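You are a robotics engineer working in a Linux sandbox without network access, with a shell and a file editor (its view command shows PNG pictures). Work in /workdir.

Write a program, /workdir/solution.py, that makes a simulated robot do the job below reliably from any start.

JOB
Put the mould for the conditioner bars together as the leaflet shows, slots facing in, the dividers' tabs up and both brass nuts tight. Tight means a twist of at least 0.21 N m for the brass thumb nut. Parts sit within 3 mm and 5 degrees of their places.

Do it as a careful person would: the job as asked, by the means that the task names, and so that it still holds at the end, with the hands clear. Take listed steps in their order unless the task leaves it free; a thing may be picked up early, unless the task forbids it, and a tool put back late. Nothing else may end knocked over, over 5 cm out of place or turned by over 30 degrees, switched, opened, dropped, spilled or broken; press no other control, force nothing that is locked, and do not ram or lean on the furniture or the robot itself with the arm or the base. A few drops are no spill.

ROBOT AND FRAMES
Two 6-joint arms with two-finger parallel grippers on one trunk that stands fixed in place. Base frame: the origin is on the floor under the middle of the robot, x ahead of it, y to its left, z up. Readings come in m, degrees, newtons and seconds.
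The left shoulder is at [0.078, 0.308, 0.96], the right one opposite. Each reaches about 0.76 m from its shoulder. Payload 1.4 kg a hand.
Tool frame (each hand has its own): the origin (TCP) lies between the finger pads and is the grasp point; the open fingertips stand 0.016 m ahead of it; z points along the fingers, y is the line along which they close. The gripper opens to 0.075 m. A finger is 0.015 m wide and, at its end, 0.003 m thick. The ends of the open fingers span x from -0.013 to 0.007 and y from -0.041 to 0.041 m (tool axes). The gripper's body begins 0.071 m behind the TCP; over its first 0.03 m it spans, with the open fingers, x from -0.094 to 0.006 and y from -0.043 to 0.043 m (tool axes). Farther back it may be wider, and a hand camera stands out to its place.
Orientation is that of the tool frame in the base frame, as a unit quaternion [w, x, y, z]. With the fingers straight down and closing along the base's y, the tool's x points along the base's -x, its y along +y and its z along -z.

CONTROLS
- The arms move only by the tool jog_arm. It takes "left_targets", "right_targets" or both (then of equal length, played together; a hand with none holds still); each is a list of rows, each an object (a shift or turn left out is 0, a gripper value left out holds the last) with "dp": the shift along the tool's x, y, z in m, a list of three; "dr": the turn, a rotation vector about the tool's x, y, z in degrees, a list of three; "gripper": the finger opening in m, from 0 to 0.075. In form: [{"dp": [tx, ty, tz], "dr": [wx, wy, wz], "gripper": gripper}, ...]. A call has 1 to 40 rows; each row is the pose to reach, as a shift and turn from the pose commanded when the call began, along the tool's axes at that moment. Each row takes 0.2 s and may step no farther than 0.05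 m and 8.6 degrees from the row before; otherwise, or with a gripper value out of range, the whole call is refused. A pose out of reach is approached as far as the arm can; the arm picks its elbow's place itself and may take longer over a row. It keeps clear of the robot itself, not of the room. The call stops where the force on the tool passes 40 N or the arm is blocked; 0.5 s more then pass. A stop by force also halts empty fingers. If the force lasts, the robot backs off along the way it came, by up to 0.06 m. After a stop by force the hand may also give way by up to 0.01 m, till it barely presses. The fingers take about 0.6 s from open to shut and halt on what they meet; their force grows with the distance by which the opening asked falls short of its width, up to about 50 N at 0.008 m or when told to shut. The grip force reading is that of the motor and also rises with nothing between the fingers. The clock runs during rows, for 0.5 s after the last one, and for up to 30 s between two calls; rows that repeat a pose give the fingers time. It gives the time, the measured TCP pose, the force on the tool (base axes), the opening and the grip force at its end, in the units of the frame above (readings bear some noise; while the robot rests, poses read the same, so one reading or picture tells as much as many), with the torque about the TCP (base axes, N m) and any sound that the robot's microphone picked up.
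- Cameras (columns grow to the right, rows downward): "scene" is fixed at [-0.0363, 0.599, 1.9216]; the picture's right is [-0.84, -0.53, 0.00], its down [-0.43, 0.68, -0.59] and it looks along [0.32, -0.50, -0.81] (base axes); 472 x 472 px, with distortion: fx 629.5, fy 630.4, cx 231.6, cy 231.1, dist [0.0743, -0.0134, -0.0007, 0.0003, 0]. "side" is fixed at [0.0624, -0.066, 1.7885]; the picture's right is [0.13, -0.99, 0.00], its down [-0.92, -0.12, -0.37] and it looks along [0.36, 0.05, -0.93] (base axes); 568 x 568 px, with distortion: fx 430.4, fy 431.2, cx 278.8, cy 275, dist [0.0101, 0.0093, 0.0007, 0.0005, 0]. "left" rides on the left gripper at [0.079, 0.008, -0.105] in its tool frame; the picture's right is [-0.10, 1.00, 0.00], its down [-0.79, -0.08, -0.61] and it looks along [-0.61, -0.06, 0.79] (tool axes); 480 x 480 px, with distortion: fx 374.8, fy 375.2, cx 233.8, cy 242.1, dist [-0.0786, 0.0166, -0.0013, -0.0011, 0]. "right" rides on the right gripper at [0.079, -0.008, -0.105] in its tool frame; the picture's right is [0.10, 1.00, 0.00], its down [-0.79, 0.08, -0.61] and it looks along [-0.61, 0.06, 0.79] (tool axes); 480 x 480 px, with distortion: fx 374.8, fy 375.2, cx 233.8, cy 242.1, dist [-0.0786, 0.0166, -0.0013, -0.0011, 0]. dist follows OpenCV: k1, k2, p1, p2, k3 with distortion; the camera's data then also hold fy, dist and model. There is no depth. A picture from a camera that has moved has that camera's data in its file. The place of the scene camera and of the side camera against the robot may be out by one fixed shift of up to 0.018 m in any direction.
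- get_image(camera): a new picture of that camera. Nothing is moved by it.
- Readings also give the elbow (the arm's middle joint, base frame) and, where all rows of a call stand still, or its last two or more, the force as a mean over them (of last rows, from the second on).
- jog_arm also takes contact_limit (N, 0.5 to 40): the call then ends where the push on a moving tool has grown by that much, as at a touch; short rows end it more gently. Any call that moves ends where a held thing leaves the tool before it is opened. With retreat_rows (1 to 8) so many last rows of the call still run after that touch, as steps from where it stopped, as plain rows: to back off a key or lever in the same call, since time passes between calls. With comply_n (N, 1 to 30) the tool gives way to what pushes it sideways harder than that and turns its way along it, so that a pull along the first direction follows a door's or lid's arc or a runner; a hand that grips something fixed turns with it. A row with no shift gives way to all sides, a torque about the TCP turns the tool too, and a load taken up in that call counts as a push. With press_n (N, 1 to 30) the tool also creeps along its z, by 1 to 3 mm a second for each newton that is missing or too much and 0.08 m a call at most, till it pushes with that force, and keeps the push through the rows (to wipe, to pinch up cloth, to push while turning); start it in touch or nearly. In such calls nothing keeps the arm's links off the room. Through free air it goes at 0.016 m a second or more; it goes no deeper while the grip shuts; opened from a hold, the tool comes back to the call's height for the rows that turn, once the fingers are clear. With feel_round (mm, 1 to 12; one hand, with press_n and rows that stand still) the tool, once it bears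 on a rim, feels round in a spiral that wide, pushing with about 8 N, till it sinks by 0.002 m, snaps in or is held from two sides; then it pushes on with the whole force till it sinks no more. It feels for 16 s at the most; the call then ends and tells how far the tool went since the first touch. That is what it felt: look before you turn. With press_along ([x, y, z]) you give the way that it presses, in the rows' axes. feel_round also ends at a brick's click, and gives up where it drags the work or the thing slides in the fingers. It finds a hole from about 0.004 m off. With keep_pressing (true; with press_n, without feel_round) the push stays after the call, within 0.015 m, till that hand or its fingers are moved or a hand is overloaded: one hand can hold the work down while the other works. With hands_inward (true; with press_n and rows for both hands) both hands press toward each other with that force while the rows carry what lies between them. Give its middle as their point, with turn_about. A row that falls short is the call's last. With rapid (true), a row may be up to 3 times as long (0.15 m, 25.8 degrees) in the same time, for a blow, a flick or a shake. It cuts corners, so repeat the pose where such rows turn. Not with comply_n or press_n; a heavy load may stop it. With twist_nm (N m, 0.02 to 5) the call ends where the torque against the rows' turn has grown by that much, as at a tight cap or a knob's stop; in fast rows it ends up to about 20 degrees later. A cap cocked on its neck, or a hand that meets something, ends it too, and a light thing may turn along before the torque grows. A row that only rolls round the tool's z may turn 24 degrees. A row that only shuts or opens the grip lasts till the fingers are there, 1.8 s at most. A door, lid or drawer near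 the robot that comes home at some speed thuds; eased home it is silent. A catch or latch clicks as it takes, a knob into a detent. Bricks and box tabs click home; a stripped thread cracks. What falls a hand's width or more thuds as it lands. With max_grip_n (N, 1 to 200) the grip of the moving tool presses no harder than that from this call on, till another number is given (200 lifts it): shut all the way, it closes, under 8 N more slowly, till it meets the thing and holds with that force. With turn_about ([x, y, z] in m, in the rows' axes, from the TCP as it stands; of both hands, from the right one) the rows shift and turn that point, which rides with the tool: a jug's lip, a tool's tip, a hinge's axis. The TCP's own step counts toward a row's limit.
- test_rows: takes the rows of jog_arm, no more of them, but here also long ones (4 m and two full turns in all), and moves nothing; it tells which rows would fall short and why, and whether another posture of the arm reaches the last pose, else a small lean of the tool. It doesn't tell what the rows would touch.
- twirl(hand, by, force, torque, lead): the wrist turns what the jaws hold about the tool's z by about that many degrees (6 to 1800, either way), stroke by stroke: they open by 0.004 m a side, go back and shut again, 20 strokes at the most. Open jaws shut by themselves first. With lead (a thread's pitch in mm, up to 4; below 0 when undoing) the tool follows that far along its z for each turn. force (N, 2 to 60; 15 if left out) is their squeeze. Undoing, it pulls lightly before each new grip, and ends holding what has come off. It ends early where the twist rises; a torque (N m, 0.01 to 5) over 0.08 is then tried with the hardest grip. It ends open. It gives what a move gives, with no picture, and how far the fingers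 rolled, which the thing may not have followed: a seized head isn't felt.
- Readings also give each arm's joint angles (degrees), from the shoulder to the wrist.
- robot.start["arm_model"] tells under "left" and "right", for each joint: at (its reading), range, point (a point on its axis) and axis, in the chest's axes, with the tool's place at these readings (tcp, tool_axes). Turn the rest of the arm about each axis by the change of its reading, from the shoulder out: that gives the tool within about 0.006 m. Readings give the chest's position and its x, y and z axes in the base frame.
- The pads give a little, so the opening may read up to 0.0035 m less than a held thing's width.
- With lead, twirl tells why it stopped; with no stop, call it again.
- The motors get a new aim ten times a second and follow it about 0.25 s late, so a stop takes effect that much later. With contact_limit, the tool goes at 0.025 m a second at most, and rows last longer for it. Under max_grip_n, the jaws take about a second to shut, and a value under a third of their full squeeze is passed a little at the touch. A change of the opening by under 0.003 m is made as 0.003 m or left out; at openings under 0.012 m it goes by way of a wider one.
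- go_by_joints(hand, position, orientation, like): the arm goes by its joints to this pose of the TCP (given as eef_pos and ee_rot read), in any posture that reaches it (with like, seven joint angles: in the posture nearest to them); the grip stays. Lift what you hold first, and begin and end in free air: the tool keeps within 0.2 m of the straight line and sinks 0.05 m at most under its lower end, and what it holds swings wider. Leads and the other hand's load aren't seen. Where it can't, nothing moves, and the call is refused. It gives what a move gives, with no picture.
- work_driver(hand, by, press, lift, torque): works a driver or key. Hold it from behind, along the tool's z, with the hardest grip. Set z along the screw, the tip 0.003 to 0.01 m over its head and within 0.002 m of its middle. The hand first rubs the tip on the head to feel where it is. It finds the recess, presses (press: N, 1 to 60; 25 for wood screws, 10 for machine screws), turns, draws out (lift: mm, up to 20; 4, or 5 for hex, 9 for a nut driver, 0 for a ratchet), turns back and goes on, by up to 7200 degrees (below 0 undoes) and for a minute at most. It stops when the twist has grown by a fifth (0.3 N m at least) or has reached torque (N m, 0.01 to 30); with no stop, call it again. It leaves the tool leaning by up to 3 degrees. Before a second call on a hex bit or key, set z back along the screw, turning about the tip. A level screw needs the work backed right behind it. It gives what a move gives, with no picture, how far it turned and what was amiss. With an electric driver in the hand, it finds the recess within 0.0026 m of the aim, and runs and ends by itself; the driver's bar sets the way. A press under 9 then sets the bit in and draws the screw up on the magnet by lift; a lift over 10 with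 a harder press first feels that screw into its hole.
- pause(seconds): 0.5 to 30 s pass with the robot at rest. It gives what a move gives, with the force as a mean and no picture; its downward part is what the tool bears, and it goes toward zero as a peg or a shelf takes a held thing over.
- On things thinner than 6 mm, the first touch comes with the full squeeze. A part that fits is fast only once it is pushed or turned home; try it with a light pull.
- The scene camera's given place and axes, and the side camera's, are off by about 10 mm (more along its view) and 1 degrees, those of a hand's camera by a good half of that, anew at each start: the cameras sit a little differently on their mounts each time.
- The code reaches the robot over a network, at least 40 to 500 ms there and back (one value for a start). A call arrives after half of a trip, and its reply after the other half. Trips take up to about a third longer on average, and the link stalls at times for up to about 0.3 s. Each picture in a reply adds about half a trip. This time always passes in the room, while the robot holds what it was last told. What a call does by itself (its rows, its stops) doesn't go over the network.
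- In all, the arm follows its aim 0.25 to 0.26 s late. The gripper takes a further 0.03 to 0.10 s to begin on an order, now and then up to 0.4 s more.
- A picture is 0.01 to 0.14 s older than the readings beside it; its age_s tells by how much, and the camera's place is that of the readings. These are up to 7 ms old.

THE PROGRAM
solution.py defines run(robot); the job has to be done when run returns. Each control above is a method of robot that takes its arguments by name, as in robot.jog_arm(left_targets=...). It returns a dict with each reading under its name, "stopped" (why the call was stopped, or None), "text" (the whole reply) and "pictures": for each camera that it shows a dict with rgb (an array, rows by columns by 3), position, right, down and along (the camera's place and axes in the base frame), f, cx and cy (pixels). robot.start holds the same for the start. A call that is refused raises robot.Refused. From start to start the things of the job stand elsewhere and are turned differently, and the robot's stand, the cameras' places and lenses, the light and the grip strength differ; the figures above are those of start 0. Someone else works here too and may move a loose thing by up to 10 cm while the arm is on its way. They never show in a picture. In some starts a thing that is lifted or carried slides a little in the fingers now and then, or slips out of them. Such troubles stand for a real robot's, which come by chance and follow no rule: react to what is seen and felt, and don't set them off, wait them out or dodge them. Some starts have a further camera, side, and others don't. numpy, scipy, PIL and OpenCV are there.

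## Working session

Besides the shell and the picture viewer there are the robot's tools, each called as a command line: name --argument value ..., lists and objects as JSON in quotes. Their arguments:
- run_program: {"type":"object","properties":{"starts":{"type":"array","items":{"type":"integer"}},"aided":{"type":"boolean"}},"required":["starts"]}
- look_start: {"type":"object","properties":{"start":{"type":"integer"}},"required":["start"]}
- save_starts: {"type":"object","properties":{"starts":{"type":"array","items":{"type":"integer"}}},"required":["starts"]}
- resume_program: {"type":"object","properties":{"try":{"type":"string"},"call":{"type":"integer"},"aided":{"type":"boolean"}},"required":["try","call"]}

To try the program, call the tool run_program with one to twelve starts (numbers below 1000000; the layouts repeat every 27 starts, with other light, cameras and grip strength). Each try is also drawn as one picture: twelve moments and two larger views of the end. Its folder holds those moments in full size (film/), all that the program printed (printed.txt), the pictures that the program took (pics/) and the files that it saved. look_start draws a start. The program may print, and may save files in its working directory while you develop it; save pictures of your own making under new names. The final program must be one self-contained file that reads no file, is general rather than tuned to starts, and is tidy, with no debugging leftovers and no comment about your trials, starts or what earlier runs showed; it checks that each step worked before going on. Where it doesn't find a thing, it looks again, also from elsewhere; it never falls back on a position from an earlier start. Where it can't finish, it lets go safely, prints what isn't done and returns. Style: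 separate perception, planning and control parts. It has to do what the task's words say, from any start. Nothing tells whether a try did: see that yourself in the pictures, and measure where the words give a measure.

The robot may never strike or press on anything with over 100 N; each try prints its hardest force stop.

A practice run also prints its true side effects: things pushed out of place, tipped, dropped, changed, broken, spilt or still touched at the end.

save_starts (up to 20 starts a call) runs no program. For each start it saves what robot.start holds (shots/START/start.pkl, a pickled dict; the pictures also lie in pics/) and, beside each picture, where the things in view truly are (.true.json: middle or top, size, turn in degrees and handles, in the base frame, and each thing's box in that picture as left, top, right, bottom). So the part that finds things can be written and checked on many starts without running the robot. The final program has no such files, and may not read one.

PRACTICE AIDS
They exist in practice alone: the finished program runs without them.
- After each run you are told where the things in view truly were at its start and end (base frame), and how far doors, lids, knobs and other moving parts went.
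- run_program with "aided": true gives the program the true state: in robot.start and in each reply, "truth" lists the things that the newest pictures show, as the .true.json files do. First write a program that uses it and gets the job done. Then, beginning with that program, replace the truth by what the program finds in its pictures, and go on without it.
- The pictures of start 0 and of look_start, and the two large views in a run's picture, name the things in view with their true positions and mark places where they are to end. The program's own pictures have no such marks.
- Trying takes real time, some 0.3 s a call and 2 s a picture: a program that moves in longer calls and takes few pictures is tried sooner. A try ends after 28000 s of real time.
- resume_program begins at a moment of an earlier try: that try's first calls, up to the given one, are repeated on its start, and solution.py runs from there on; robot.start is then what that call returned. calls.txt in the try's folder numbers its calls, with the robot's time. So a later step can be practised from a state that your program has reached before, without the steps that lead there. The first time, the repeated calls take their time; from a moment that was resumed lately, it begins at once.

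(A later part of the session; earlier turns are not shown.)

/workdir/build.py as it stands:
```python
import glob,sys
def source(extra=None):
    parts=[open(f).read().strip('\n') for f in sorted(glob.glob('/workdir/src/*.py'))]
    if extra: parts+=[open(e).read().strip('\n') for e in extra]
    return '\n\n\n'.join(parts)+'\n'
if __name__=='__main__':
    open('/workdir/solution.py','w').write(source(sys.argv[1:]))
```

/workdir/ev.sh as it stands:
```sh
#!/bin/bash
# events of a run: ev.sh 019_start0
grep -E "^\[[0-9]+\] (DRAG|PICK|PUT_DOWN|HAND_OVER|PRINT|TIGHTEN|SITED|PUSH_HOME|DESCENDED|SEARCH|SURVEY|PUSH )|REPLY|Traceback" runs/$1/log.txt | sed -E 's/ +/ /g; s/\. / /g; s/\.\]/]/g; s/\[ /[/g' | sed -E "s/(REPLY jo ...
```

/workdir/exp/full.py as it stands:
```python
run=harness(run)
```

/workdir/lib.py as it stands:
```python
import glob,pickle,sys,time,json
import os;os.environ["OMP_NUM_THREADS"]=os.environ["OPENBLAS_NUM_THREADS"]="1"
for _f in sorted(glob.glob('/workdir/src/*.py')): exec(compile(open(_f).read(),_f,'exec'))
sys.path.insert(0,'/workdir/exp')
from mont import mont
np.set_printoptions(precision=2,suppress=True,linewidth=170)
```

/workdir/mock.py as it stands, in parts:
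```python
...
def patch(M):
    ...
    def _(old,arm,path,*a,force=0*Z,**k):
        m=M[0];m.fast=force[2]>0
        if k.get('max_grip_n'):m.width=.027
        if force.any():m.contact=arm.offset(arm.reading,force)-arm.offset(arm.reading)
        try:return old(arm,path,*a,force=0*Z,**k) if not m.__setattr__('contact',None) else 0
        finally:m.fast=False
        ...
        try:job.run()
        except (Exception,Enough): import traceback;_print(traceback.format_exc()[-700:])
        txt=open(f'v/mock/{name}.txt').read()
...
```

```bash
cd /workdir && sed -i "s/if k.get('max_grip_n'):m.width/if k.get('max_grip_n')==HARDEST:m.width/; s/format_exc()\[-700:\]/format_exc()[-250:]/" mock.py; (python3 mock.py 3 17 14 8 > /tmp/m1.txt 2>&1 &) ; python3 mock.py 18 20 12 25 > /tmp/m2.txt 2>&1; sleep 30; cat /tmp/m1.txt /tmp/m2.txt | grep -v assembled; grep -hE "PUSH |MOCK|TROUBLE" v/mock/{13,3,17,14,18,20,12,8,25}.txt | cut -c1-150; for s in 13 3 17 18; do echo == $s; grep -E "PICK|PUT_DOWN|HAND_OVER" v/mock/$s.txt | grep -vE "divider|wall" | cut -c1-130; done
```

```text
[23] PUSH t=62 side left c[-31.   0.   7.] tilt 40 lean 0 open 60 at [644. 203. 740.] by [-50.  -6.   0.]
[42] MOCK HIT load/base -2.9
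[137] MOCK HIT hand/end wall -4.2
[62] MOCK HIT load/ground -4.0
[173] MOCK HIT hand/end wall -3.1
[167] MOCK HIT hand/end wall -3.4
[118] MOCK HIT hand/end wall -4.1
[160] MOCK HIT hand/end wall -3.5
== 13
[10] PICK t=30 side left c[12.  0. 42.] tilt 30 lean 0 open 38 at [467. 229. 749.]
[29] PICK t=79 side left c[30.  0. 28.] tilt 20 lean 0 open 75 at [539. 191. 754.]
[33] HAND_OVER t=90 left c[30.  0. 28.] tilt 45 lean 0 open 75 at [378.  60. 868.] -> right c[-36.   0.  42.] tilt 53 lean 0 open 
[117] PICK t=300 clamp bar left c[22.  0.  5.] tilt 20 lean 0 open 58 at [397. 331. 757.]
[128] PICK t=329 clamp bar left c[0. 0. 5.] tilt 5 lean 0 open 58 at [348. 250. 757.]
[132] PUT_DOWN t=339 left c[0. 0. 5.] tilt 5 lean 0 open 58 at [305.   0. 749.]
[137] PICK t=351 clamp bar right c[-22.   0.   5.] tilt 0 lean 0 open 58 at [305.  -0. 749.]
[148] PICK t=386 nut right c[ 0.  0. 14.] tilt 8 lean 0 open 51 at [347.  83. 740.]
[211] PICK t=644 nut left c[ 0.  0. 14.] tilt 0 lean 0 open 51 at [512. 135. 747.]
[216] PUT_DOWN t=660 left c[ 0.  0. 14.] tilt 0 lean 0 open 51 at [298.  32. 740.]
[221] PICK t=672 nut right c[ 0.  0. 14.] tilt 15 lean 0 open 51 at [298.  32. 740.]
== 3
[10] PICK t=30 side left c[36.  0. 42.] tilt 41 lean -10 open 43 at [598. 171. 749.]
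[24] PICK t=65 side left c[-12.   0.  42.] tilt 30 lean 30 open 53 at [663. 176. 748.]
[29] PUT_DOWN t=80 left c[-12.   0.  42.] tilt 0 lean 0 open 38 at [505. 200. 748.]
[34] PICK t=95 side left c[-12.   0.  42.] tilt 40 lean 0 open 38 at [505. 200. 748.]
[118] PICK t=299 clamp bar right c[-22.   0.   5.] tilt 24 lean 0 open 58 at [417.  32. 754.]
[128] PICK t=321 clamp bar right c[0. 0. 5.] tilt 40 lean 0 open 58 at [469. 136. 758.]
[138] PICK t=344 nut left c[ 0.  0. 14.] tilt 22 lean 0 open 51 at [555. 259. 748.]
[143] PUT_DOWN t=358 left c[ 0.  0. 14.] tilt 22 lean 0 open 51 at [510.  78. 748.]
[148] PICK t=369 nut right c[ 0.  0. 14.] tilt 30 lean 0 open 51 at [510.  77. 748.]
[212] PICK t=629 nut left c[0. 0. 8.] tilt 49 lean 0 open 51 at [739. 221. 759.]
[217] PUT_DOWN t=646 left c[0. 0. 8.] tilt 41 lean 0 open 51 at [461. 160. 762.]
[222] PICK t=660 nut right c[ 0.  0. 14.] tilt 52 lean 0 open 51 at [460. 160. 762.]
[227] PUT_DOWN t=677 right c[ 0.  0. 14.] tilt 37 lean 0 open 51 at [418.  97. 748.]
[232] PICK t=690 nut right c[ 0.  0. 14.] tilt 23 lean 0 open 51 at [417.  97. 748.]
== 17
[28] PICK t=82 side left c[-12.   0.  42.] tilt 30 lean 0 open 38 at [535. 247. 750.]
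[41] PICK t=116 side right c[-12.   0.  42.] tilt 58 lean 46 open 60 at [611. 156. 749.]
[124] PICK t=319 clamp bar right c[-22.   0.   5.] tilt 0 lean 0 open 58 at [347.  85. 759.]
[134] PICK t=346 clamp bar left c[22.  0.  5.] tilt 19 lean 0 open 58 at [451. 123. 758.]
[145] PICK t=373 nut left c[ 0.  0. 14.] tilt 44 lean 0 open 51 at [652.  58. 747.]
[149] PUT_DOWN t=383 left c[ 0.  0. 14.] tilt 7 lean 0 open 51 at [382. 127. 762.]
[154] PICK t=396 nut right c[ 0.  0. 14.] tilt 45 lean 0 open 51 at [382. 127. 762.]
[159] PUT_DOWN t=414 right c[ 0.  0. 14.] tilt 45 lean 0 open 51 at [ 522. -368.  748.]
[164] PICK t=427 nut right c[ 0.  0. 14.] tilt 0 lean 0 open 51 at [ 522. -368.  748.]
[227] PICK t=691 nut left c[ 0.  0. 11.] tilt 45 lean 0 open 51 at [692. 159. 760.]
[232] PUT_DOWN t=707 left c[ 0.  0. 11.] tilt 45 lean 0 open 51 at [617. 248. 768.]
[237] PICK t=718 nut left c[ 0.  0. 11.] tilt 23 lean 0 open 51 at [617. 248. 768.]
[241] PUT_DOWN t=726 left c[ 0.  0. 11.] tilt 22 lean 0 open 51 at [515. 262. 768.]
[246] PICK t=737 nut left c[ 0.  0. 11.] tilt 45 lean 0 open 51 at [515. 262. 768.]
[250] PUT_DOWN t=748 left c[ 0.  0. 11.] tilt 45 lean 0 open 51 at [423. 109. 762.]
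[255] PICK t=763 nut right c[ 0.  0. 14.] tilt 45 lean 0 open 51 at [422. 109. 762.]
[260] PUT_DOWN t=779 right c[ 0.  0. 14.] tilt 45 lean 0 open 51 at [ 508. -363.  748.]
[265] PICK t=793 nut right c[ 0.  0. 14.] tilt 8 lean 0 open 51 at [ 507. -363.  748.]
== 18
[41] PICK t=136 side left c[-12.   0.  42.] tilt 28 lean 20 open 48 at [594. 278. 750.]
[54] PICK t=173 side left c[12.  0. 42.] tilt 47 lean -38 open 56 at [669. 371. 750.]
[137] PICK t=374 clamp bar left c[22.  0.  5.] tilt 4 lean 0 open 58 at [381. 283. 754.]
[148] PICK t=403 clamp bar left c[0. 0. 5.] tilt 5 lean 0 open 58 at [480. 418. 754.]
[152] PUT_DOWN t=413 left c[0. 0. 5.] tilt 0 lean 0 open 58 at [450. 225. 757.]
[157] PICK t=426 clamp bar right c[0. 0. 5.] tilt 45 lean 0 open 58 at [450. 225. 757.]
[168] PICK t=459 nut left c[ 0.  0. 14.] tilt 8 lean 0 open 51 at [505. 171. 748.]
[232] PICK t=719 nut left c[ 0.  0. 14.] tilt 7 lean 0 open 51 at [437. 134. 753.]
[236] PUT_DOWN t=728 left c[ 0.  0. 14.] tilt 8 lean 0 open 51 at [451. 241. 762.]
[241] PICK t=740 nut right c[ 0.  0. 14.] tilt 52 lean 0 open 51 at [451. 241. 762.]
[246] PUT_DOWN t=757 right c[ 0.  0. 14.] tilt 38 lean 0 open 51 at [ 420. -342.  748.]
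[251] PICK t=771 nut right c[ 0.  0. 14.] tilt 8 lean 0 open 51 at [ 420. -343.  748.]grep: (standard input): binary file matches
```

```bash
cd /workdir && strings /tmp/m1.txt /tmp/m2.txt | grep sim; python3 build.py exp/harness.py exp/full.py && python3 -m py_compile solution.py && cp -r src v/src_021
```

```text
bash: strings: command not found
```

run_program --starts '[1,3,7,9,12,13,14,17,19,25]' --aided true

```text
start 1: the program ran to its end; ended at 988 s after 518 calls; force stops 0; side effects: mould divider0 is still touched; picture: runs/021_start1/film.png
truly, at the start (base frame, m): mould base middle [0.462, -0.118, 0.787], turned 32.0 degrees; slotted side middle [0.539, 0.145, 0.775], turned -75.0 degrees; end wall middle [0.525, -0.385, 0.771], turned -97.0 degrees; clamp bar middle [0.388, 0.042, 0.757], turned 93.0 degrees; slotted side middle [0.47, 0.223, 0.775], turned -83.0 degrees; end wall middle [0.516, -0.455, 0.771], turned -97.0 degrees; clamp bar middle [0.346, 0.132, 0.757], turned 107.0 degrees; pink divider middle [0.386, -0.327, 0.783], turned -97.0 degrees; pink divider middle [0.38, -0.377, 0.783], turned -97.0 degrees; pink divider middle [0.373, -0.427, 0.783], turned -97.0 degrees; pink divider middle [0.367, -0.476, 0.783], turned -97.0 degrees; pink divider middle [0.361, -0.526, 0.783], turned -97.0 degrees; brass thumb nut middle [0.469, 0.067, 0.758], turned 112.0 degrees; brass thumb nut middle [0.292, 0.235, 0.758], turned -64.0 degrees; parts board middle [0.433, -0.434, 0.751], turned -97.0 degrees; folded teal t-shirt middle [0.504, 0.596, 0.769], turned -89.0 degrees
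truly, at the end (base frame, m): mould base middle [0.408, -0.13, 0.787], turned 48.0 degrees; slotted side middle [0.435, -0.153, 0.788], turned -132.0 degrees; end wall middle [0.458, -0.073, 0.792], turned -132.0 degrees; clamp bar middle [0.388, 0.042, 0.757], turned 93.0 degrees; slotted side middle [0.381, -0.105, 0.788], turned 48.0 degrees; end wall middle [0.357, -0.185, 0.792], turned -132.0 degrees; clamp bar middle [0.346, 0.132, 0.757], turned 107.0 degrees; pink divider middle [0.426, -0.015, 0.909], turned -87.0 degrees; pink divider middle [0.38, -0.377, 0.783], turned -97.0 degrees; pink divider middle [0.373, -0.427, 0.783], turned -97.0 degrees; pink divider middle [0.367, -0.476, 0.783], turned -97.0 degrees; pink divider middle [0.361, -0.526, 0.783], turned -97.0 degrees; brass thumb nut middle [0.469, 0.067, 0.758], turned 112.0 degrees; brass thumb nut middle [0.292, 0.235, 0.758], turned -64.0 degrees; parts board middle [0.449, 0.172, 0.744], turned -86.0 degrees; leaflet middle [0.757, -0.215, 0.873], turned -87.0 degrees
CAPPED
MB 305 calls 518 sim 988 real 1934 robot 1659

start 3: the program ran to its end; ended at 1602 s after 779 calls; force stops 0; side effects: none; picture: runs/021_start3/film.png
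truly, at the start (base frame, m): mould base middle [0.598, -0.169, 0.787], turned -102.0 degrees; slotted side middle [0.663, 0.175, 0.775], turned -86.0 degrees; end wall middle [0.636, -0.412, 0.771], turned -87.0 degrees; clamp bar middle [0.418, 0.031, 0.754], turned 100.0 degrees; slotted side middle [0.598, 0.17, 0.775], turned -86.0 degrees; end wall middle [0.639, -0.482, 0.771], turned -87.0 degrees; clamp bar middle [0.47, 0.135, 0.757], turned 90.0 degrees; pink divider middle [0.489, -0.379, 0.783], turned -87.0 degrees; pink divider middle [0.492, -0.429, 0.783], turned -87.0 degrees; pink divider middle [0.494, -0.479, 0.783], turned -87.0 degrees; pink divider middle [0.496, -0.529, 0.783], turned -87.0 degrees; pink divider middle [0.499, -0.579, 0.783], turned -87.0 degrees; brass thumb nut middle [0.555, 0.257, 0.758], turned -98.0 degrees; brass thumb nut middle [0.738, 0.219, 0.75], turned 21.0 degrees; folded teal t-shirt middle [0.603, 0.546, 0.769], turned -89.0 degrees; folded grey t-shirt middle [0.62, 0.551, 0.749], turned -91.0 degrees
truly, at the end (base frame, m): mould base middle [0.485, -0.148, 0.787], turned -74.0 degrees; slotted side middle [0.45, -0.158, 0.787], turned 106.0 degrees; end wall middle [0.505, -0.22, 0.792], turned -74.0 degrees; clamp bar middle [0.512, -0.246, 0.815], turned 105.0 degrees; slotted side middle [0.519, -0.138, 0.787], turned -74.0 degrees; end wall middle [0.464, -0.075, 0.792], turned -74.0 degrees; clamp bar middle [0.456, -0.049, 0.815], turned 106.0 degrees; pink divider middle [0.491, -0.171, 0.804], turned -74.0 degrees; pink divider middle [0.478, -0.125, 0.804], turned -74.0 degrees; pink divider middle [0.498, -0.194, 0.804], turned -74.0 degrees; pink divider middle [0.485, -0.147, 0.804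], turned -74.0 degrees; pink divider middle [0.472, -0.102, 0.804], turned -74.0 degrees; brass thumb nut middle [0.457, -0.049, 0.835], turned -139.0 degrees; brass thumb nut middle [0.513, -0.246, 0.835], turned -26.0 degrees; parts board middle [0.554, -0.477, 0.751], turned -87.0 degrees; folded teal t-shirt middle [0.603, 0.546, 0.769], turned -89.0 degrees
The mould is assembled.
MB 305 calls 779 sim 1602 real 2676 robot 2384

start 7: the program ran to its end; ended at 545 s after 230 calls; force stops 0; side effects: none; picture: runs/021_start7/film.png
truly, at the start (base frame, m): mould base middle [0.611, -0.108, 0.787], turned -154.0 degrees; slotted side middle [0.708, 0.183, 0.775], turned -89.0 degrees; end wall middle [0.695, -0.366, 0.771], turned -96.0 degrees; clamp bar middle [0.451, 0.281, 0.754], turned 92.0 degrees; slotted side middle [0.651, 0.164, 0.775], turned 79.0 degrees; end wall middle [0.687, -0.435, 0.771], turned -96.0 degrees; clamp bar middle [0.563, 0.303, 0.754], turned -155.0 degrees; pink divider middle [0.555, -0.31, 0.783], turned -96.0 degrees; pink divider middle [0.55, -0.36, 0.783], turned -96.0 degrees; pink divider middle [0.544, -0.41, 0.783], turned -96.0 degrees; pink divider middle [0.539, -0.46, 0.783], turned -96.0 degrees; pink divider middle [0.533, -0.509, 0.783], turned -96.0 degrees; brass thumb nut middle [0.528, 0.159, 0.758], turned -63.0 degrees; brass thumb nut middle [0.748, 0.118, 0.758], turned 50.0 degrees; parts board middle [0.593, 0.18, 0.744], turned -89.0 degrees; parts board middle [0.604, -0.416, 0.751], turned -96.0 degrees
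truly, at the end (base frame, m): mould base middle [0.568, -0.056, 0.787], turned 178.0 degrees; slotted side middle [0.567, -0.092, 0.788], turned 178.0 degrees; end wall middle [0.695, -0.366, 0.771], turned -96.0 degrees; clamp bar middle [0.45, 0.281, 0.754], turned 92.0 degrees; slotted side middle [0.569, -0.02, 0.788], turned -2.0 degrees; end wall middle [0.492, -0.053, 0.792], turned -2.0 degrees; clamp bar middle [0.563, 0.303, 0.754], turned -155.0 degrees; pink divider middle [0.555, -0.31, 0.783], turned -96.0 degrees; pink divider middle [0.55, -0.36, 0.783], turned -96.0 degrees; pink divider middle [0.544, -0.41, 0.783], turned -96.0 degrees; pink divider middle [0.539, -0.46, 0.783], turned -96.0 degrees; pink divider middle [0.533, -0.509, 0.783], turned -96.0 degrees; brass thumb nut middle [0.528, 0.159, 0.758], turned -63.0 degrees; brass thumb nut middle [0.748, 0.118, 0.758], turned 50.0 degrees; parts board middle [0.604, -0.416, 0.751], turned -96.0 degrees; leaflet middle [0.9, 0.003, 0.873], turned -86.0 degrees
CAPPED
MB 293 calls 230 sim 545 real 948 robot 644

start 9: the program ran to its end; ended at 828 s after 346 calls; force stops 0; side effects: none; picture: runs/021_start9/film.png
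truly, at the start (base frame, m): mould base middle [0.554, -0.221, 0.787], turned 167.0 degrees; slotted side middle [0.666, 0.134, 0.775], turned -85.0 degrees; end wall middle [0.637, -0.507, 0.771], turned -96.0 degrees; clamp bar middle [0.39, 0.204, 0.754], turned 132.0 degrees; slotted side middle [0.592, 0.175, 0.775], turned 100.0 degrees; end wall middle [0.63, -0.577, 0.771], turned -96.0 degrees; clamp bar middle [0.48, 0.131, 0.757], turned -85.0 degrees; pink divider middle [0.497, -0.453, 0.783], turned -96.0 degrees; pink divider middle [0.492, -0.502, 0.783], turned -96.0 degrees; pink divider middle [0.487, -0.552, 0.783], turned -96.0 degrees; pink divider middle [0.482, -0.602, 0.783], turned -96.0 degrees; pink divider middle [0.477, -0.652, 0.783], turned -96.0 degrees; brass thumb nut middle [0.472, 0.062, 0.758], turned -67.0 degrees; brass thumb nut middle [0.483, 0.185, 0.758], turned -4.0 degrees; parts board middle [0.547, -0.558, 0.751], turned -96.0 degrees; folded teal t-shirt middle [0.604, 0.496, 0.769], turned -89.0 degrees
truly, at the end (base frame, m): mould base middle [0.509, -0.196, 0.787], turned 108.0 degrees; slotted side middle [0.543, -0.185, 0.788], turned -72.0 degrees; end wall middle [0.636, -0.514, 0.753], turned 137.0 degrees; clamp bar middle [0.39, 0.204, 0.754], turned 132.0 degrees; slotted side middle [0.475, -0.207, 0.788], turned 108.0 degrees; end wall middle [0.486, -0.124, 0.792], turned -72.0 degrees; clamp bar middle [0.48, 0.131, 0.757], turned -85.0 degrees; pink divider middle [0.497, -0.453, 0.783], turned -96.0 degrees; pink divider middle [0.492, -0.502, 0.783], turned -96.0 degrees; pink divider middle [0.487, -0.552, 0.783], turned -96.0 degrees; pink divider middle [0.482, -0.602, 0.783], turned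 -96.0 degrees; pink divider middle [0.477, -0.652, 0.783], turned -96.0 degrees; brass thumb nut middle [0.472, 0.062, 0.758], turned -67.0 degrees; brass thumb nut middle [0.483, 0.185, 0.758], turned -4.0 degrees; parts board middle [0.547, -0.558, 0.751], turned -96.0 degrees; folded teal t-shirt middle [0.604, 0.496, 0.769], turned -89.0 degrees
CAPPED
MB 310 calls 346 sim 828 real 1331 robot 922

start 12: the program ran to its end; ended at 1096 s after 650 calls; force stops 0; side effects: mould divider4 is still touched; picture: runs/021_start12/film.png
truly, at the start (base frame, m): mould base middle [0.438, -0.019, 0.787], turned 33.0 degrees; slotted side middle [0.571, 0.288, 0.775], turned -87.0 degrees; end wall middle [0.545, -0.283, 0.771], turned -99.0 degrees; clamp bar middle [0.37, 0.419, 0.754], turned -57.0 degrees; slotted side middle [0.396, 0.283, 0.775], turned 179.0 degrees; end wall middle [0.534, -0.352, 0.771], turned -99.0 degrees; clamp bar middle [0.412, 0.2, 0.757], turned 171.0 degrees; pink divider middle [0.409, -0.22, 0.783], turned -99.0 degrees; pink divider middle [0.401, -0.269, 0.783], turned -99.0 degrees; pink divider middle [0.393, -0.319, 0.783], turned -99.0 degrees; pink divider middle [0.385, -0.368, 0.783], turned -99.0 degrees; pink divider middle [0.377, -0.417, 0.783], turned -99.0 degrees; brass thumb nut middle [0.61, 0.298, 0.758], turned 98.0 degrees; brass thumb nut middle [0.336, 0.152, 0.758], turned -14.0 degrees; parts board middle [0.452, -0.328, 0.751], turned -99.0 degrees; parts board middle [0.456, 0.281, 0.744], turned -87.0 degrees
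truly, at the end (base frame, m): mould base middle [0.425, -0.003, 0.787], turned 63.0 degrees; slotted side middle [0.457, -0.019, 0.788], turned -117.0 degrees; end wall middle [0.46, 0.064, 0.792], turned 63.0 degrees; clamp bar middle [0.37, 0.419, 0.754], turned -57.0 degrees; slotted side middle [0.392, 0.013, 0.788], turned 63.0 degrees; end wall middle [0.39, -0.07, 0.792], turned -117.0 degrees; clamp bar middle [0.412, 0.2, 0.757], turned 171.0 degrees; pink divider middle [0.409, -0.22, 0.783], turned -99.0 degrees; pink divider middle [0.401, -0.269, 0.783], turned -99.0 degrees; pink divider middle [0.393, -0.318, 0.783], turned -99.0 degrees; pink divider middle [0.404, -0.046, 0.804], turned -117.0 degrees; pink divider middle [0.414, 0.039, 0.888], turned -91.0 degrees; brass thumb nut middle [0.61, 0.298, 0.758], turned 98.0 degrees; brass thumb nut middle [0.336, 0.152, 0.758], turned -14.0 degrees; parts board middle [0.456, 0.281, 0.744], turned -87.0 degrees; leaflet middle [0.787, 0.008, 0.873], turned -97.0 degrees
CAPPED
MB 302 calls 650 sim 1096 real 2078 robot 1816

start 13: the program ran to its end; ended at 634 s after 185 calls; force stops 0; side effects: none; picture: runs/021_start13/film.png
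truly, at the start (base frame, m): mould base middle [0.457, -0.065, 0.787], turned 26.0 degrees; slotted side middle [0.617, 0.198, 0.751], turned -84.0 degrees; end wall middle [0.516, -0.316, 0.771], turned -77.0 degrees; clamp bar middle [0.401, 0.33, 0.757], turned -100.0 degrees; slotted side middle [0.47, 0.227, 0.775], turned -94.0 degrees; end wall middle [0.532, -0.385, 0.771], turned -77.0 degrees; clamp bar middle [0.351, 0.25, 0.757], turned -94.0 degrees; pink divider middle [0.366, -0.309, 0.783], turned -77.0 degrees; pink divider middle [0.377, -0.358, 0.783], turned -77.0 degrees; pink divider middle [0.388, -0.407, 0.783], turned -77.0 degrees; pink divider middle [0.399, -0.455, 0.783], turned -77.0 degrees; pink divider middle [0.41, -0.504, 0.783], turned -77.0 degrees; brass thumb nut middle [0.35, 0.084, 0.75], turned -143.0 degrees; brass thumb nut middle [0.512, 0.134, 0.758], turned -148.0 degrees; parts board middle [0.42, 0.231, 0.744], turned -94.0 degrees; parts board middle [0.447, -0.393, 0.751], turned -77.0 degrees
truly, at the end (base frame, m): mould base middle [0.446, -0.137, 0.787], turned -3.0 degrees; slotted side middle [0.576, 0.195, 0.755], turned -89.0 degrees; end wall middle [0.516, -0.316, 0.771], turned -77.0 degrees; clamp bar middle [0.401, 0.33, 0.757], turned -100.0 degrees; slotted side middle [0.449, -0.101, 0.788], turned -3.0 degrees; end wall middle [0.532, -0.385, 0.771], turned -77.0 degrees; clamp bar middle [0.351, 0.25, 0.757], turned -94.0 degrees; pink divider middle [0.366, -0.309, 0.783], turned -77.0 degrees; pink divider middle [0.377, -0.358, 0.783], turned -77.0 degrees; pink divider middle [0.388, -0.407, 0.783], turned -77.0 degrees; pink divider middle [0.399, -0.455, 0.783], turned -77.0 degrees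; pink divider middle [0.41, -0.504, 0.783], turned -77.0 degrees; brass thumb nut middle [0.35, 0.084, 0.75], turned -143.0 degrees; brass thumb nut middle [0.512, 0.134, 0.758], turned -148.0 degrees; parts board middle [0.42, 0.231, 0.744], turned -94.0 degrees; parts board middle [0.447, -0.393, 0.751], turned -77.0 degrees
CAPPED
MB 313 calls 185 sim 634 real 1177 robot 642

start 14: the program ran to its end; ended at 819 s after 289 calls; force stops 0; side effects: none; picture: runs/021_start14/film.png
truly, at the start (base frame, m): mould base middle [0.518, -0.226, 0.787], turned -179.0 degrees; slotted side middle [0.671, 0.087, 0.775], turned 107.0 degrees; end wall middle [0.633, -0.469, 0.771], turned -94.0 degrees; clamp bar middle [0.479, 0.213, 0.754], turned 67.0 degrees; slotted side middle [0.396, 0.132, 0.755], turned 92.0 degrees; end wall middle [0.629, -0.539, 0.771], turned -94.0 degrees; clamp bar middle [0.428, -0.06, 0.754], turned 11.0 degrees; pink divider middle [0.491, -0.42, 0.783], turned -94.0 degrees; pink divider middle [0.488, -0.47, 0.783], turned -94.0 degrees; pink divider middle [0.485, -0.52, 0.783], turned -94.0 degrees; pink divider middle [0.482, -0.57, 0.783], turned -94.0 degrees; pink divider middle [0.479, -0.62, 0.783], turned -94.0 degrees; brass thumb nut middle [0.557, -0.017, 0.758], turned 147.0 degrees; brass thumb nut middle [0.507, 0.043, 0.758], turned 150.0 degrees; folded teal t-shirt middle [0.604, 0.496, 0.769], turned -89.0 degrees; folded grey t-shirt middle [0.621, 0.501, 0.749], turned -91.0 degrees
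truly, at the end (base frame, m): mould base middle [0.496, -0.21, 0.787], turned -116.0 degrees; slotted side middle [0.464, -0.194, 0.788], turned 64.0 degrees; end wall middle [0.464, -0.278, 0.792], turned -115.0 degrees; clamp bar middle [0.479, 0.213, 0.754], turned 67.0 degrees; slotted side middle [0.529, -0.225, 0.787], turned 64.0 degrees; end wall middle [0.628, -0.541, 0.753], turned -172.0 degrees; clamp bar middle [0.428, -0.06, 0.754], turned 11.0 degrees; pink divider middle [0.491, -0.42, 0.783], turned -94.0 degrees; pink divider middle [0.488, -0.47, 0.783], turned -94.0 degrees; pink divider middle [0.485, -0.52, 0.783], turned -94.0 degrees; pink divider middle [0.482, -0.57, 0.783], turned -94.0 degrees; pink divider middle [0.479, -0.62, 0.783], turned -94.0 degrees; brass thumb nut middle [0.557, -0.017, 0.758], turned 147.0 degrees; brass thumb nut middle [0.507, 0.043, 0.758], turned 150.0 degrees; parts board middle [0.545, -0.524, 0.751], turned -94.0 degrees; folded teal t-shirt middle [0.604, 0.496, 0.769], turned -89.0 degrees
CAPPED
MB 299 calls 289 sim 818 real 1350 robot 909

start 17: the program ran to its end; ended at 1082 s after 633 calls; force stops 0; side effects: mould divider0 is still touched; picture: runs/021_start17/film.png
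truly, at the start (base frame, m): mould base middle [0.508, -0.166, 0.787], turned -154.0 degrees; slotted side middle [0.613, 0.154, 0.775], turned -91.0 degrees; end wall middle [0.571, -0.384, 0.771], turned -91.0 degrees; clamp bar middle [0.35, 0.084, 0.757], turned 24.0 degrees; slotted side middle [0.537, 0.245, 0.775], turned 88.0 degrees; end wall middle [0.571, -0.454, 0.771], turned -91.0 degrees; clamp bar middle [0.453, 0.122, 0.757], turned 17.0 degrees; pink divider middle [0.427, -0.343, 0.783], turned -91.0 degrees; pink divider middle [0.426, -0.393, 0.783], turned -91.0 degrees; pink divider middle [0.426, -0.443, 0.783], turned -91.0 degrees; pink divider middle [0.425, -0.493, 0.783], turned -91.0 degrees; pink divider middle [0.425, -0.543, 0.783], turned -91.0 degrees; brass thumb nut middle [0.661, 0.056, 0.752], turned 12.0 degrees; brass thumb nut middle [0.693, 0.157, 0.75], turned -13.0 degrees; folded teal t-shirt middle [0.554, 0.546, 0.769], turned -89.0 degrees; folded grey t-shirt middle [0.571, 0.551, 0.749], turned -91.0 degrees
truly, at the end (base frame, m): mould base middle [0.452, -0.128, 0.787], turned -102.0 degrees; slotted side middle [0.487, -0.135, 0.788], turned -102.0 degrees; end wall middle [0.436, -0.202, 0.792], turned -102.0 degrees; clamp bar middle [0.35, 0.084, 0.757], turned 24.0 degrees; slotted side middle [0.416, -0.121, 0.788], turned 78.0 degrees; end wall middle [0.466, -0.054, 0.792], turned -101.0 degrees; clamp bar middle [0.453, 0.122, 0.757], turned 17.0 degrees; pink divider middle [0.459, -0.176, 0.87], turned -102.0 degrees; pink divider middle [0.426, -0.393, 0.783], turned -91.0 degrees; pink divider middle [0.426, -0.443, 0.783], turned -91.0 degrees; pink divider middle [0.425, -0.493, 0.783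], turned -91.0 degrees; pink divider middle [0.425, -0.543, 0.783], turned -91.0 degrees; brass thumb nut middle [0.661, 0.056, 0.752], turned 12.0 degrees; brass thumb nut middle [0.693, 0.157, 0.75], turned -13.0 degrees; parts board middle [0.486, -0.444, 0.751], turned -91.0 degrees; folded teal t-shirt middle [0.554, 0.546, 0.769], turned -89.0 degrees
CAPPED
MB 304 calls 633 sim 1082 real 2081 robot 1808

start 19: the program ran to its end; ended at 1413 s after 556 calls; force stops 0; side effects: none; picture: runs/021_start19/film.png
truly, at the start (base frame, m): mould base middle [0.524, -0.166, 0.787], turned 144.0 degrees; slotted side middle [0.663, 0.21, 0.775], turned -73.0 degrees; end wall middle [0.632, -0.399, 0.771], turned -84.0 degrees; clamp bar middle [0.41, 0.267, 0.754], turned -82.0 degrees; slotted side middle [0.56, 0.195, 0.775], turned 89.0 degrees; end wall middle [0.639, -0.469, 0.771], turned -84.0 degrees; clamp bar middle [0.419, 0.144, 0.757], turned -123.0 degrees; pink divider middle [0.483, -0.375, 0.783], turned -84.0 degrees; pink divider middle [0.488, -0.425, 0.783], turned -84.0 degrees; pink divider middle [0.494, -0.474, 0.783], turned -84.0 degrees; pink divider middle [0.499, -0.524, 0.783], turned -84.0 degrees; pink divider middle [0.504, -0.574, 0.783], turned -84.0 degrees; brass thumb nut middle [0.469, 0.047, 0.758], turned 143.0 degrees; brass thumb nut middle [0.496, 0.264, 0.758], turned 43.0 degrees; parts board middle [0.547, 0.138, 0.744], turned -87.0 degrees; parts board middle [0.553, -0.468, 0.751], turned -84.0 degrees
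truly, at the end (base frame, m): mould base middle [0.483, -0.187, 0.787], turned 104.0 degrees; slotted side middle [0.518, -0.179, 0.787], turned -77.0 degrees; end wall middle [0.466, -0.114, 0.792], turned -77.0 degrees; clamp bar middle [0.507, -0.286, 0.815], turned 104.0 degrees; slotted side middle [0.448, -0.196, 0.787], turned 104.0 degrees; end wall middle [0.501, -0.261, 0.792], turned -76.0 degrees; clamp bar middle [0.46, -0.089, 0.815], turned -76.0 degrees; pink divider middle [0.478, -0.164, 0.804], turned -76.0 degrees; pink divider middle [0.489, -0.211, 0.804], turned -77.0 degrees; pink divider middle [0.483, -0.188, 0.804], turned -77.0 degrees; pink divider middle [0.494, -0.234, 0.804], turned -76.0 degrees; pink divider middle [0.472, -0.141, 0.804], turned -77.0 degrees; brass thumb nut middle [0.507, -0.287, 0.835], turned 158.0 degrees; brass thumb nut middle [0.459, -0.088, 0.835], turned 170.0 degrees; parts board middle [0.553, -0.469, 0.751], turned -84.0 degrees; folded teal t-shirt middle [0.604, 0.546, 0.769], turned -89.0 degrees
The mould is assembled.
MB 302 calls 556 sim 1413 real 2395 robot 2103

start 25: the program ran to its end; ended at 835 s after 271 calls; force stops 0; side effects: none; picture: runs/021_start25/film.png
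truly, at the start (base frame, m): mould base middle [0.61, -0.008, 0.787], turned -27.0 degrees; slotted side middle [0.744, 0.262, 0.775], turned 84.0 degrees; end wall middle [0.665, -0.276, 0.771], turned -93.0 degrees; clamp bar middle [0.551, 0.177, 0.757], turned -103.0 degrees; slotted side middle [0.648, 0.279, 0.775], turned -87.0 degrees; end wall middle [0.661, -0.346, 0.771], turned -93.0 degrees; clamp bar middle [0.43, 0.243, 0.754], turned 3.0 degrees; pink divider middle [0.522, -0.228, 0.783], turned -93.0 degrees; pink divider middle [0.519, -0.278, 0.783], turned -93.0 degrees; pink divider middle [0.517, -0.328, 0.783], turned -93.0 degrees; pink divider middle [0.514, -0.378, 0.783], turned -93.0 degrees; pink divider middle [0.511, -0.428, 0.783], turned -93.0 degrees; brass thumb nut middle [0.523, 0.424, 0.754], turned 21.0 degrees; brass thumb nut middle [0.55, 0.272, 0.758], turned -1.0 degrees; parts board middle [0.577, -0.331, 0.751], turned -93.0 degrees; parts board middle [0.598, 0.276, 0.744], turned -87.0 degrees
truly, at the end (base frame, m): mould base middle [0.489, -0.034, 0.787], turned -101.0 degrees; slotted side middle [0.744, 0.263, 0.755], turned 72.0 degrees; end wall middle [0.665, -0.276, 0.771], turned -93.0 degrees; clamp bar middle [0.551, 0.178, 0.757], turned -103.0 degrees; slotted side middle [0.453, -0.027, 0.788], turned 79.0 degrees; end wall middle [0.661, -0.346, 0.771], turned -93.0 degrees; clamp bar middle [0.43, 0.243, 0.754], turned 3.0 degrees; pink divider middle [0.522, -0.228, 0.783], turned -93.0 degrees; pink divider middle [0.519, -0.278, 0.783], turned -93.0 degrees; pink divider middle [0.517, -0.328, 0.783], turned -93.0 degrees; pink divider middle [0.514, -0.378, 0.783], turned -93.0 degrees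; pink divider middle [0.511, -0.428, 0.783], turned -93.0 degrees; brass thumb nut middle [0.523, 0.424, 0.754], turned 21.0 degrees; brass thumb nut middle [0.551, 0.272, 0.758], turned -1.0 degrees; parts board middle [0.598, 0.277, 0.744], turned -87.0 degrees; folded teal t-shirt middle [0.654, 0.696, 0.769], turned -89.0 degrees
CAPPED
MB 295 calls 271 sim 835 real 1288 robot 853
```

```bash
cd /workdir; for s in 1 12 17; do echo "=== $s"; ./ev.sh 021_start$s 140 | awk 'NR>4' | grep -v "^.*PUSH_HOME" | head -34; done
```

```text
=== 1
[78] DRAGGED [401 -132 49]
[84] SITED [406 -129 48]
[84] PICK t=209 side left c[-12 0 42] tilt 10 lean 0 open 38 at [468 226 750]
[110] DESCENDED True [-0.2 -1.3 2.9] [-0.3 0.3 -0.1]
[113] PICK t=270 side right c[-12 0 42] tilt 42 lean 38 open 56 at [538 148 749]
[136] DESCENDED True [0.5 0.9 1 ] [0.5 -0.3 0.2]
[139] PICK t=323 end wall right c[0 0 38] tilt 15 lean 0 open 34 at [525 -387 748]
[156] DESCENDED True [-0.8 0.9 1.2] [0.4 0.4 0.1]
[159] PICK t=361 end wall right c[0 0 38] tilt 15 lean 0 open 34 at [516 -457 748]
[177] DESCENDED True [-0.5 1.9 1.2] [0.2 0.4 0.1]
[180] PICK t=399 divider right c[0 0 58] tilt 5 lean 0 open 27 at [355 -538 748]
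[182] PRINT Trying again: the divider has moved.
[183] PICK t=408 divider right c[0 0 58] tilt 10 lean 0 open 27 at [384 -329 748]
[198] DESCENDED False [1.8 1.5 54.3] [0.3 -1.2 0.4]
[225] DESCENDED False [-1.5 0.9 9.2] [0.2 -0.2 0.2]
[240] DESCENDED False [1.4 5.1 52.7] [1.2 -0.8 0.2]
[241] PRINT Trying again: the divider won't go into its place.
[251] DESCENDED False [-0.2 1.9 47.6] [0.5 -0.1 0 ]
[265] DESCENDED False [-3.4 5 46.4] [1.2 0.2 0.2]
[279] DESCENDED False [-1.4 1.5 45 ] [0.3 -0.1 0.2]
[280] PRINT Trying again: the divider won't go into its place.
[289] DESCENDED False [-0.2 0.9 46.8] [0.3 -0.3 -0 ]
[304] DESCENDED False [-3.1 3.1 46.1] [0.8 0.4 0.1]
[317] DESCENDED False [-2 2.7 44.2] [0.6 0.1 0.2]
[318] PRINT Trying again: the divider won't go into its place.
[319] HAND_OVER t=616 right c[0 0 58] tilt 42 lean 0 open 27 at [470 42 875] -> left c[0 0 22] tilt 56 lean 0 open 75 at [470 42 875]
[329] PRINT Trying again: the divider has moved.
[329] HAND_OVER t=641 right c[0 0 58] tilt 48 lean 0 open 27 at [382 17 846] -> left c[0 0 22] tilt 44 lean 0 open 75 at [382 17 846]
[344] HAND_OVER t=679 left c[0 0 22] tilt 45 lean 0 open 75 at [470 68 892] -> right c[0 0 58] tilt 50 lean 0 open 27 at [470 68 892]
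[377] DESCENDED False [-2.1 0.4 7.4] [-0.1 0.2 0.2]
[393] DESCENDED False [2.5 4.4 56.1] [1.3 -1.2 0 ]
[410] DESCENDED False [1.6 4.2 53.7] [1.2 -0.9 0.3]
[411] PRINT Trying again: the divider won't go into its place.
[420] DESCENDED False [2.5 2.7 53.2] [0.8 -0.7 -0.2]
=== 12
[79] DRAGGED [417 -5 63]
[86] SITED [424 -2 63]
[86] PICK t=202 side left c[-12 0 42] tilt 0 lean 0 open 38 at [395 286 750]
[92] REPLY jog_arm stopped in row 5 (left hand): the held thing left the tool; the commanded pose is now the measured one
[93] PRINT Trying again: the side slipped out of the fingers.
[95] SEARCH t=225 side
[103] PICK t=243 side left c[-12 0 42] tilt 10 lean 0 open 38 at [396 287 750]
[111] PRINT Trying again: the side has slid in the fingers.
[123] DESCENDED True [0.7 0.7 1.4] [-0 -0.2 0 ]
[126] PICK t=284 side left c[12 0 42] tilt 14 lean 10 open 43 at [571 290 749]
[147] DESCENDED True [-1.1 0.2 1.2] [-0 0.3 0.1]
[153] PICK t=337 end wall right c[0 0 38] tilt 15 lean 0 open 34 at [535 -353 748]
[173] DESCENDED True [-0.2 0.2 1.3] [-0.1 0.1 -0.1]
[176] PICK t=374 end wall right c[0 0 38] tilt 15 lean 0 open 34 at [546 -284 749]
[183] PUT_DOWN t=397 right c[0 0 38] tilt 15 lean 0 open 34 at [315 47 740]
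[190] PICK t=421 end wall left c[0 0 38] tilt 10 lean 0 open 34 at [312 46 741]
[205] DESCENDED False [1.4 -1.1 47.1] [-0.4 -0.5 0.1]
[221] DESCENDED False [7.5 -3.4 46.4] [-1 -1.6 0.2]
[235] DESCENDED False [11.6 -6.8 47.5] [-1.4 -2.2 0.2]
[236] PRINT Trying again: the end wall won't go into its place.
[245] DESCENDED False [4.9 -2.3 46.6] [-0.6 -1.1 0.1]
[260] DESCENDED False [9.4 -6.4 47.3] [-1.2 -2 -0.2]
[275] DESCENDED False [5 -4.2 46.5] [-1.1 -1.1 -0.1]
[276] PRINT Trying again: the end wall won't go into its place.
[284] DESCENDED False [5.2 -2.1 46.9] [-0.7 -1.3 0.1]
[299] DESCENDED False [6.1 -4.2 46.3] [-0.8 -1.5 -0.1]
[315] DESCENDED True [1 -1.5 1.5] [-0.2 -0.3 -0.3]
[318] PICK t=602 divider right c[0 0 58] tilt 10 lean 0 open 27 at [385 -370 749]
[335] DESCENDED False [1.6 0.8 49.2] [0.5 -0.8 0.1]
[351] DESCENDED False [-0.2 0 5.1] [0.1 -0.2 0.1]
[367] DESCENDED False [-0.5 0.2 3.3] [-0 0 -0.1]
[368] PRINT Trying again: the divider won't go into its place.
[378] DESCENDED False [-0.4 -0.4 3.5] [-0 0.4 -0.1]
[395] DESCENDED False [0.4 0.2 3.1] [-0 -0 0.3]
=== 17
[74] DRAGGED [528 -170 41]
[80] DRAG t=184 right c[0 0 48] tilt 30 lean 0 open 32 at [601 -100 740] stud 1 by [-146 68] from [526 -171 43]
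[91] DRAGGED [440 -127 78]
[97] SITED [449 -127 79]
[97] PICK t=222 side left c[-12 0 42] tilt 30 lean 0 open 38 at [534 248 749]
[122] DESCENDED True [-0.4 0.7 1.5] [-0.1 0.2 -0 ]
[125] PICK t=274 side right c[-12 0 42] tilt 58 lean 46 open 60 at [610 157 749]
[148] DESCENDED True [-1.1 0 0.7] [0.2 0.3 -0.1]
[151] PICK t=324 end wall right c[0 0 38] tilt 25 lean 0 open 34 at [573 -387 747]
[174] DESCENDED True [0 0.4 2 ] [-0 0 0]
[177] PICK t=366 end wall right c[0 0 38] tilt 20 lean 0 open 34 at [572 -457 749]
[197] DESCENDED True [-1.3 1 2 ] [-0.2 0.2 0.1]
[200] PICK t=404 divider right c[0 0 58] tilt 10 lean 0 open 27 at [426 -345 748]
[218] DESCENDED False [3.7 0.4 53.5] [0.3 -1.2 0.2]
[232] DESCENDED False [2.7 1.6 52.5] [0.6 -1.2 -0.1]
[247] DESCENDED False [3.2 0.8 50 ] [0.4 -1.2 -0.1]
[248] PRINT Trying again: the divider won't go into its place.
[258] DESCENDED False [3.9 -0.6 49.7] [-0 -1.1 -0.1]
[274] DESCENDED False [2 2.1 48.8] [0.6 -0.9 0 ]
[289] DESCENDED False [2.2 1.5 50 ] [0.4 -0.9 0.1]
[290] PRINT Trying again: the divider won't go into its place.
[298] DESCENDED False [0.5 0.7 50.4] [0.2 -0.5 0.1]
[311] DESCENDED False [-1.3 2 48.8] [0.8 -0.3 0 ]
[328] DESCENDED False [0.5 1.9 49.8] [0.6 -0.8 0 ]
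[329] PRINT Trying again: the divider won't go into its place.
[330] HAND_OVER t=591 right c[0 0 58] tilt 35 lean 0 open 27 at [472 54 874] -> left c[0 0 22] tilt 60 lean 0 open 75 at [472 54 874]
[346] HAND_OVER t=626 left c[0 0 22] tilt 37 lean 0 open 75 at [414 68 881] -> right c[0 0 58] tilt 61 lean 0 open 27 at [414 68 881]
[367] DESCENDED False [3.7 1.9 57 ] [0.5 -1.9 -0.1]
[382] DESCENDED False [4 1.9 57.1] [0.7 -1.5 0.1]
[399] DESCENDED False [2 1 52.2] [0.4 -1.1 0 ]
[400] PRINT Trying again: the divider won't go into its place.
[409] DESCENDED False [1.6 0.5 51.2] [0.4 -0.5 0 ]
[422] DESCENDED False [-0.2 0.8 49.4] [0.5 -0.4 -0.2]
[435] DESCENDED False [-0.5 1.4 49.5] [0.5 -0.4 -0 ]
```

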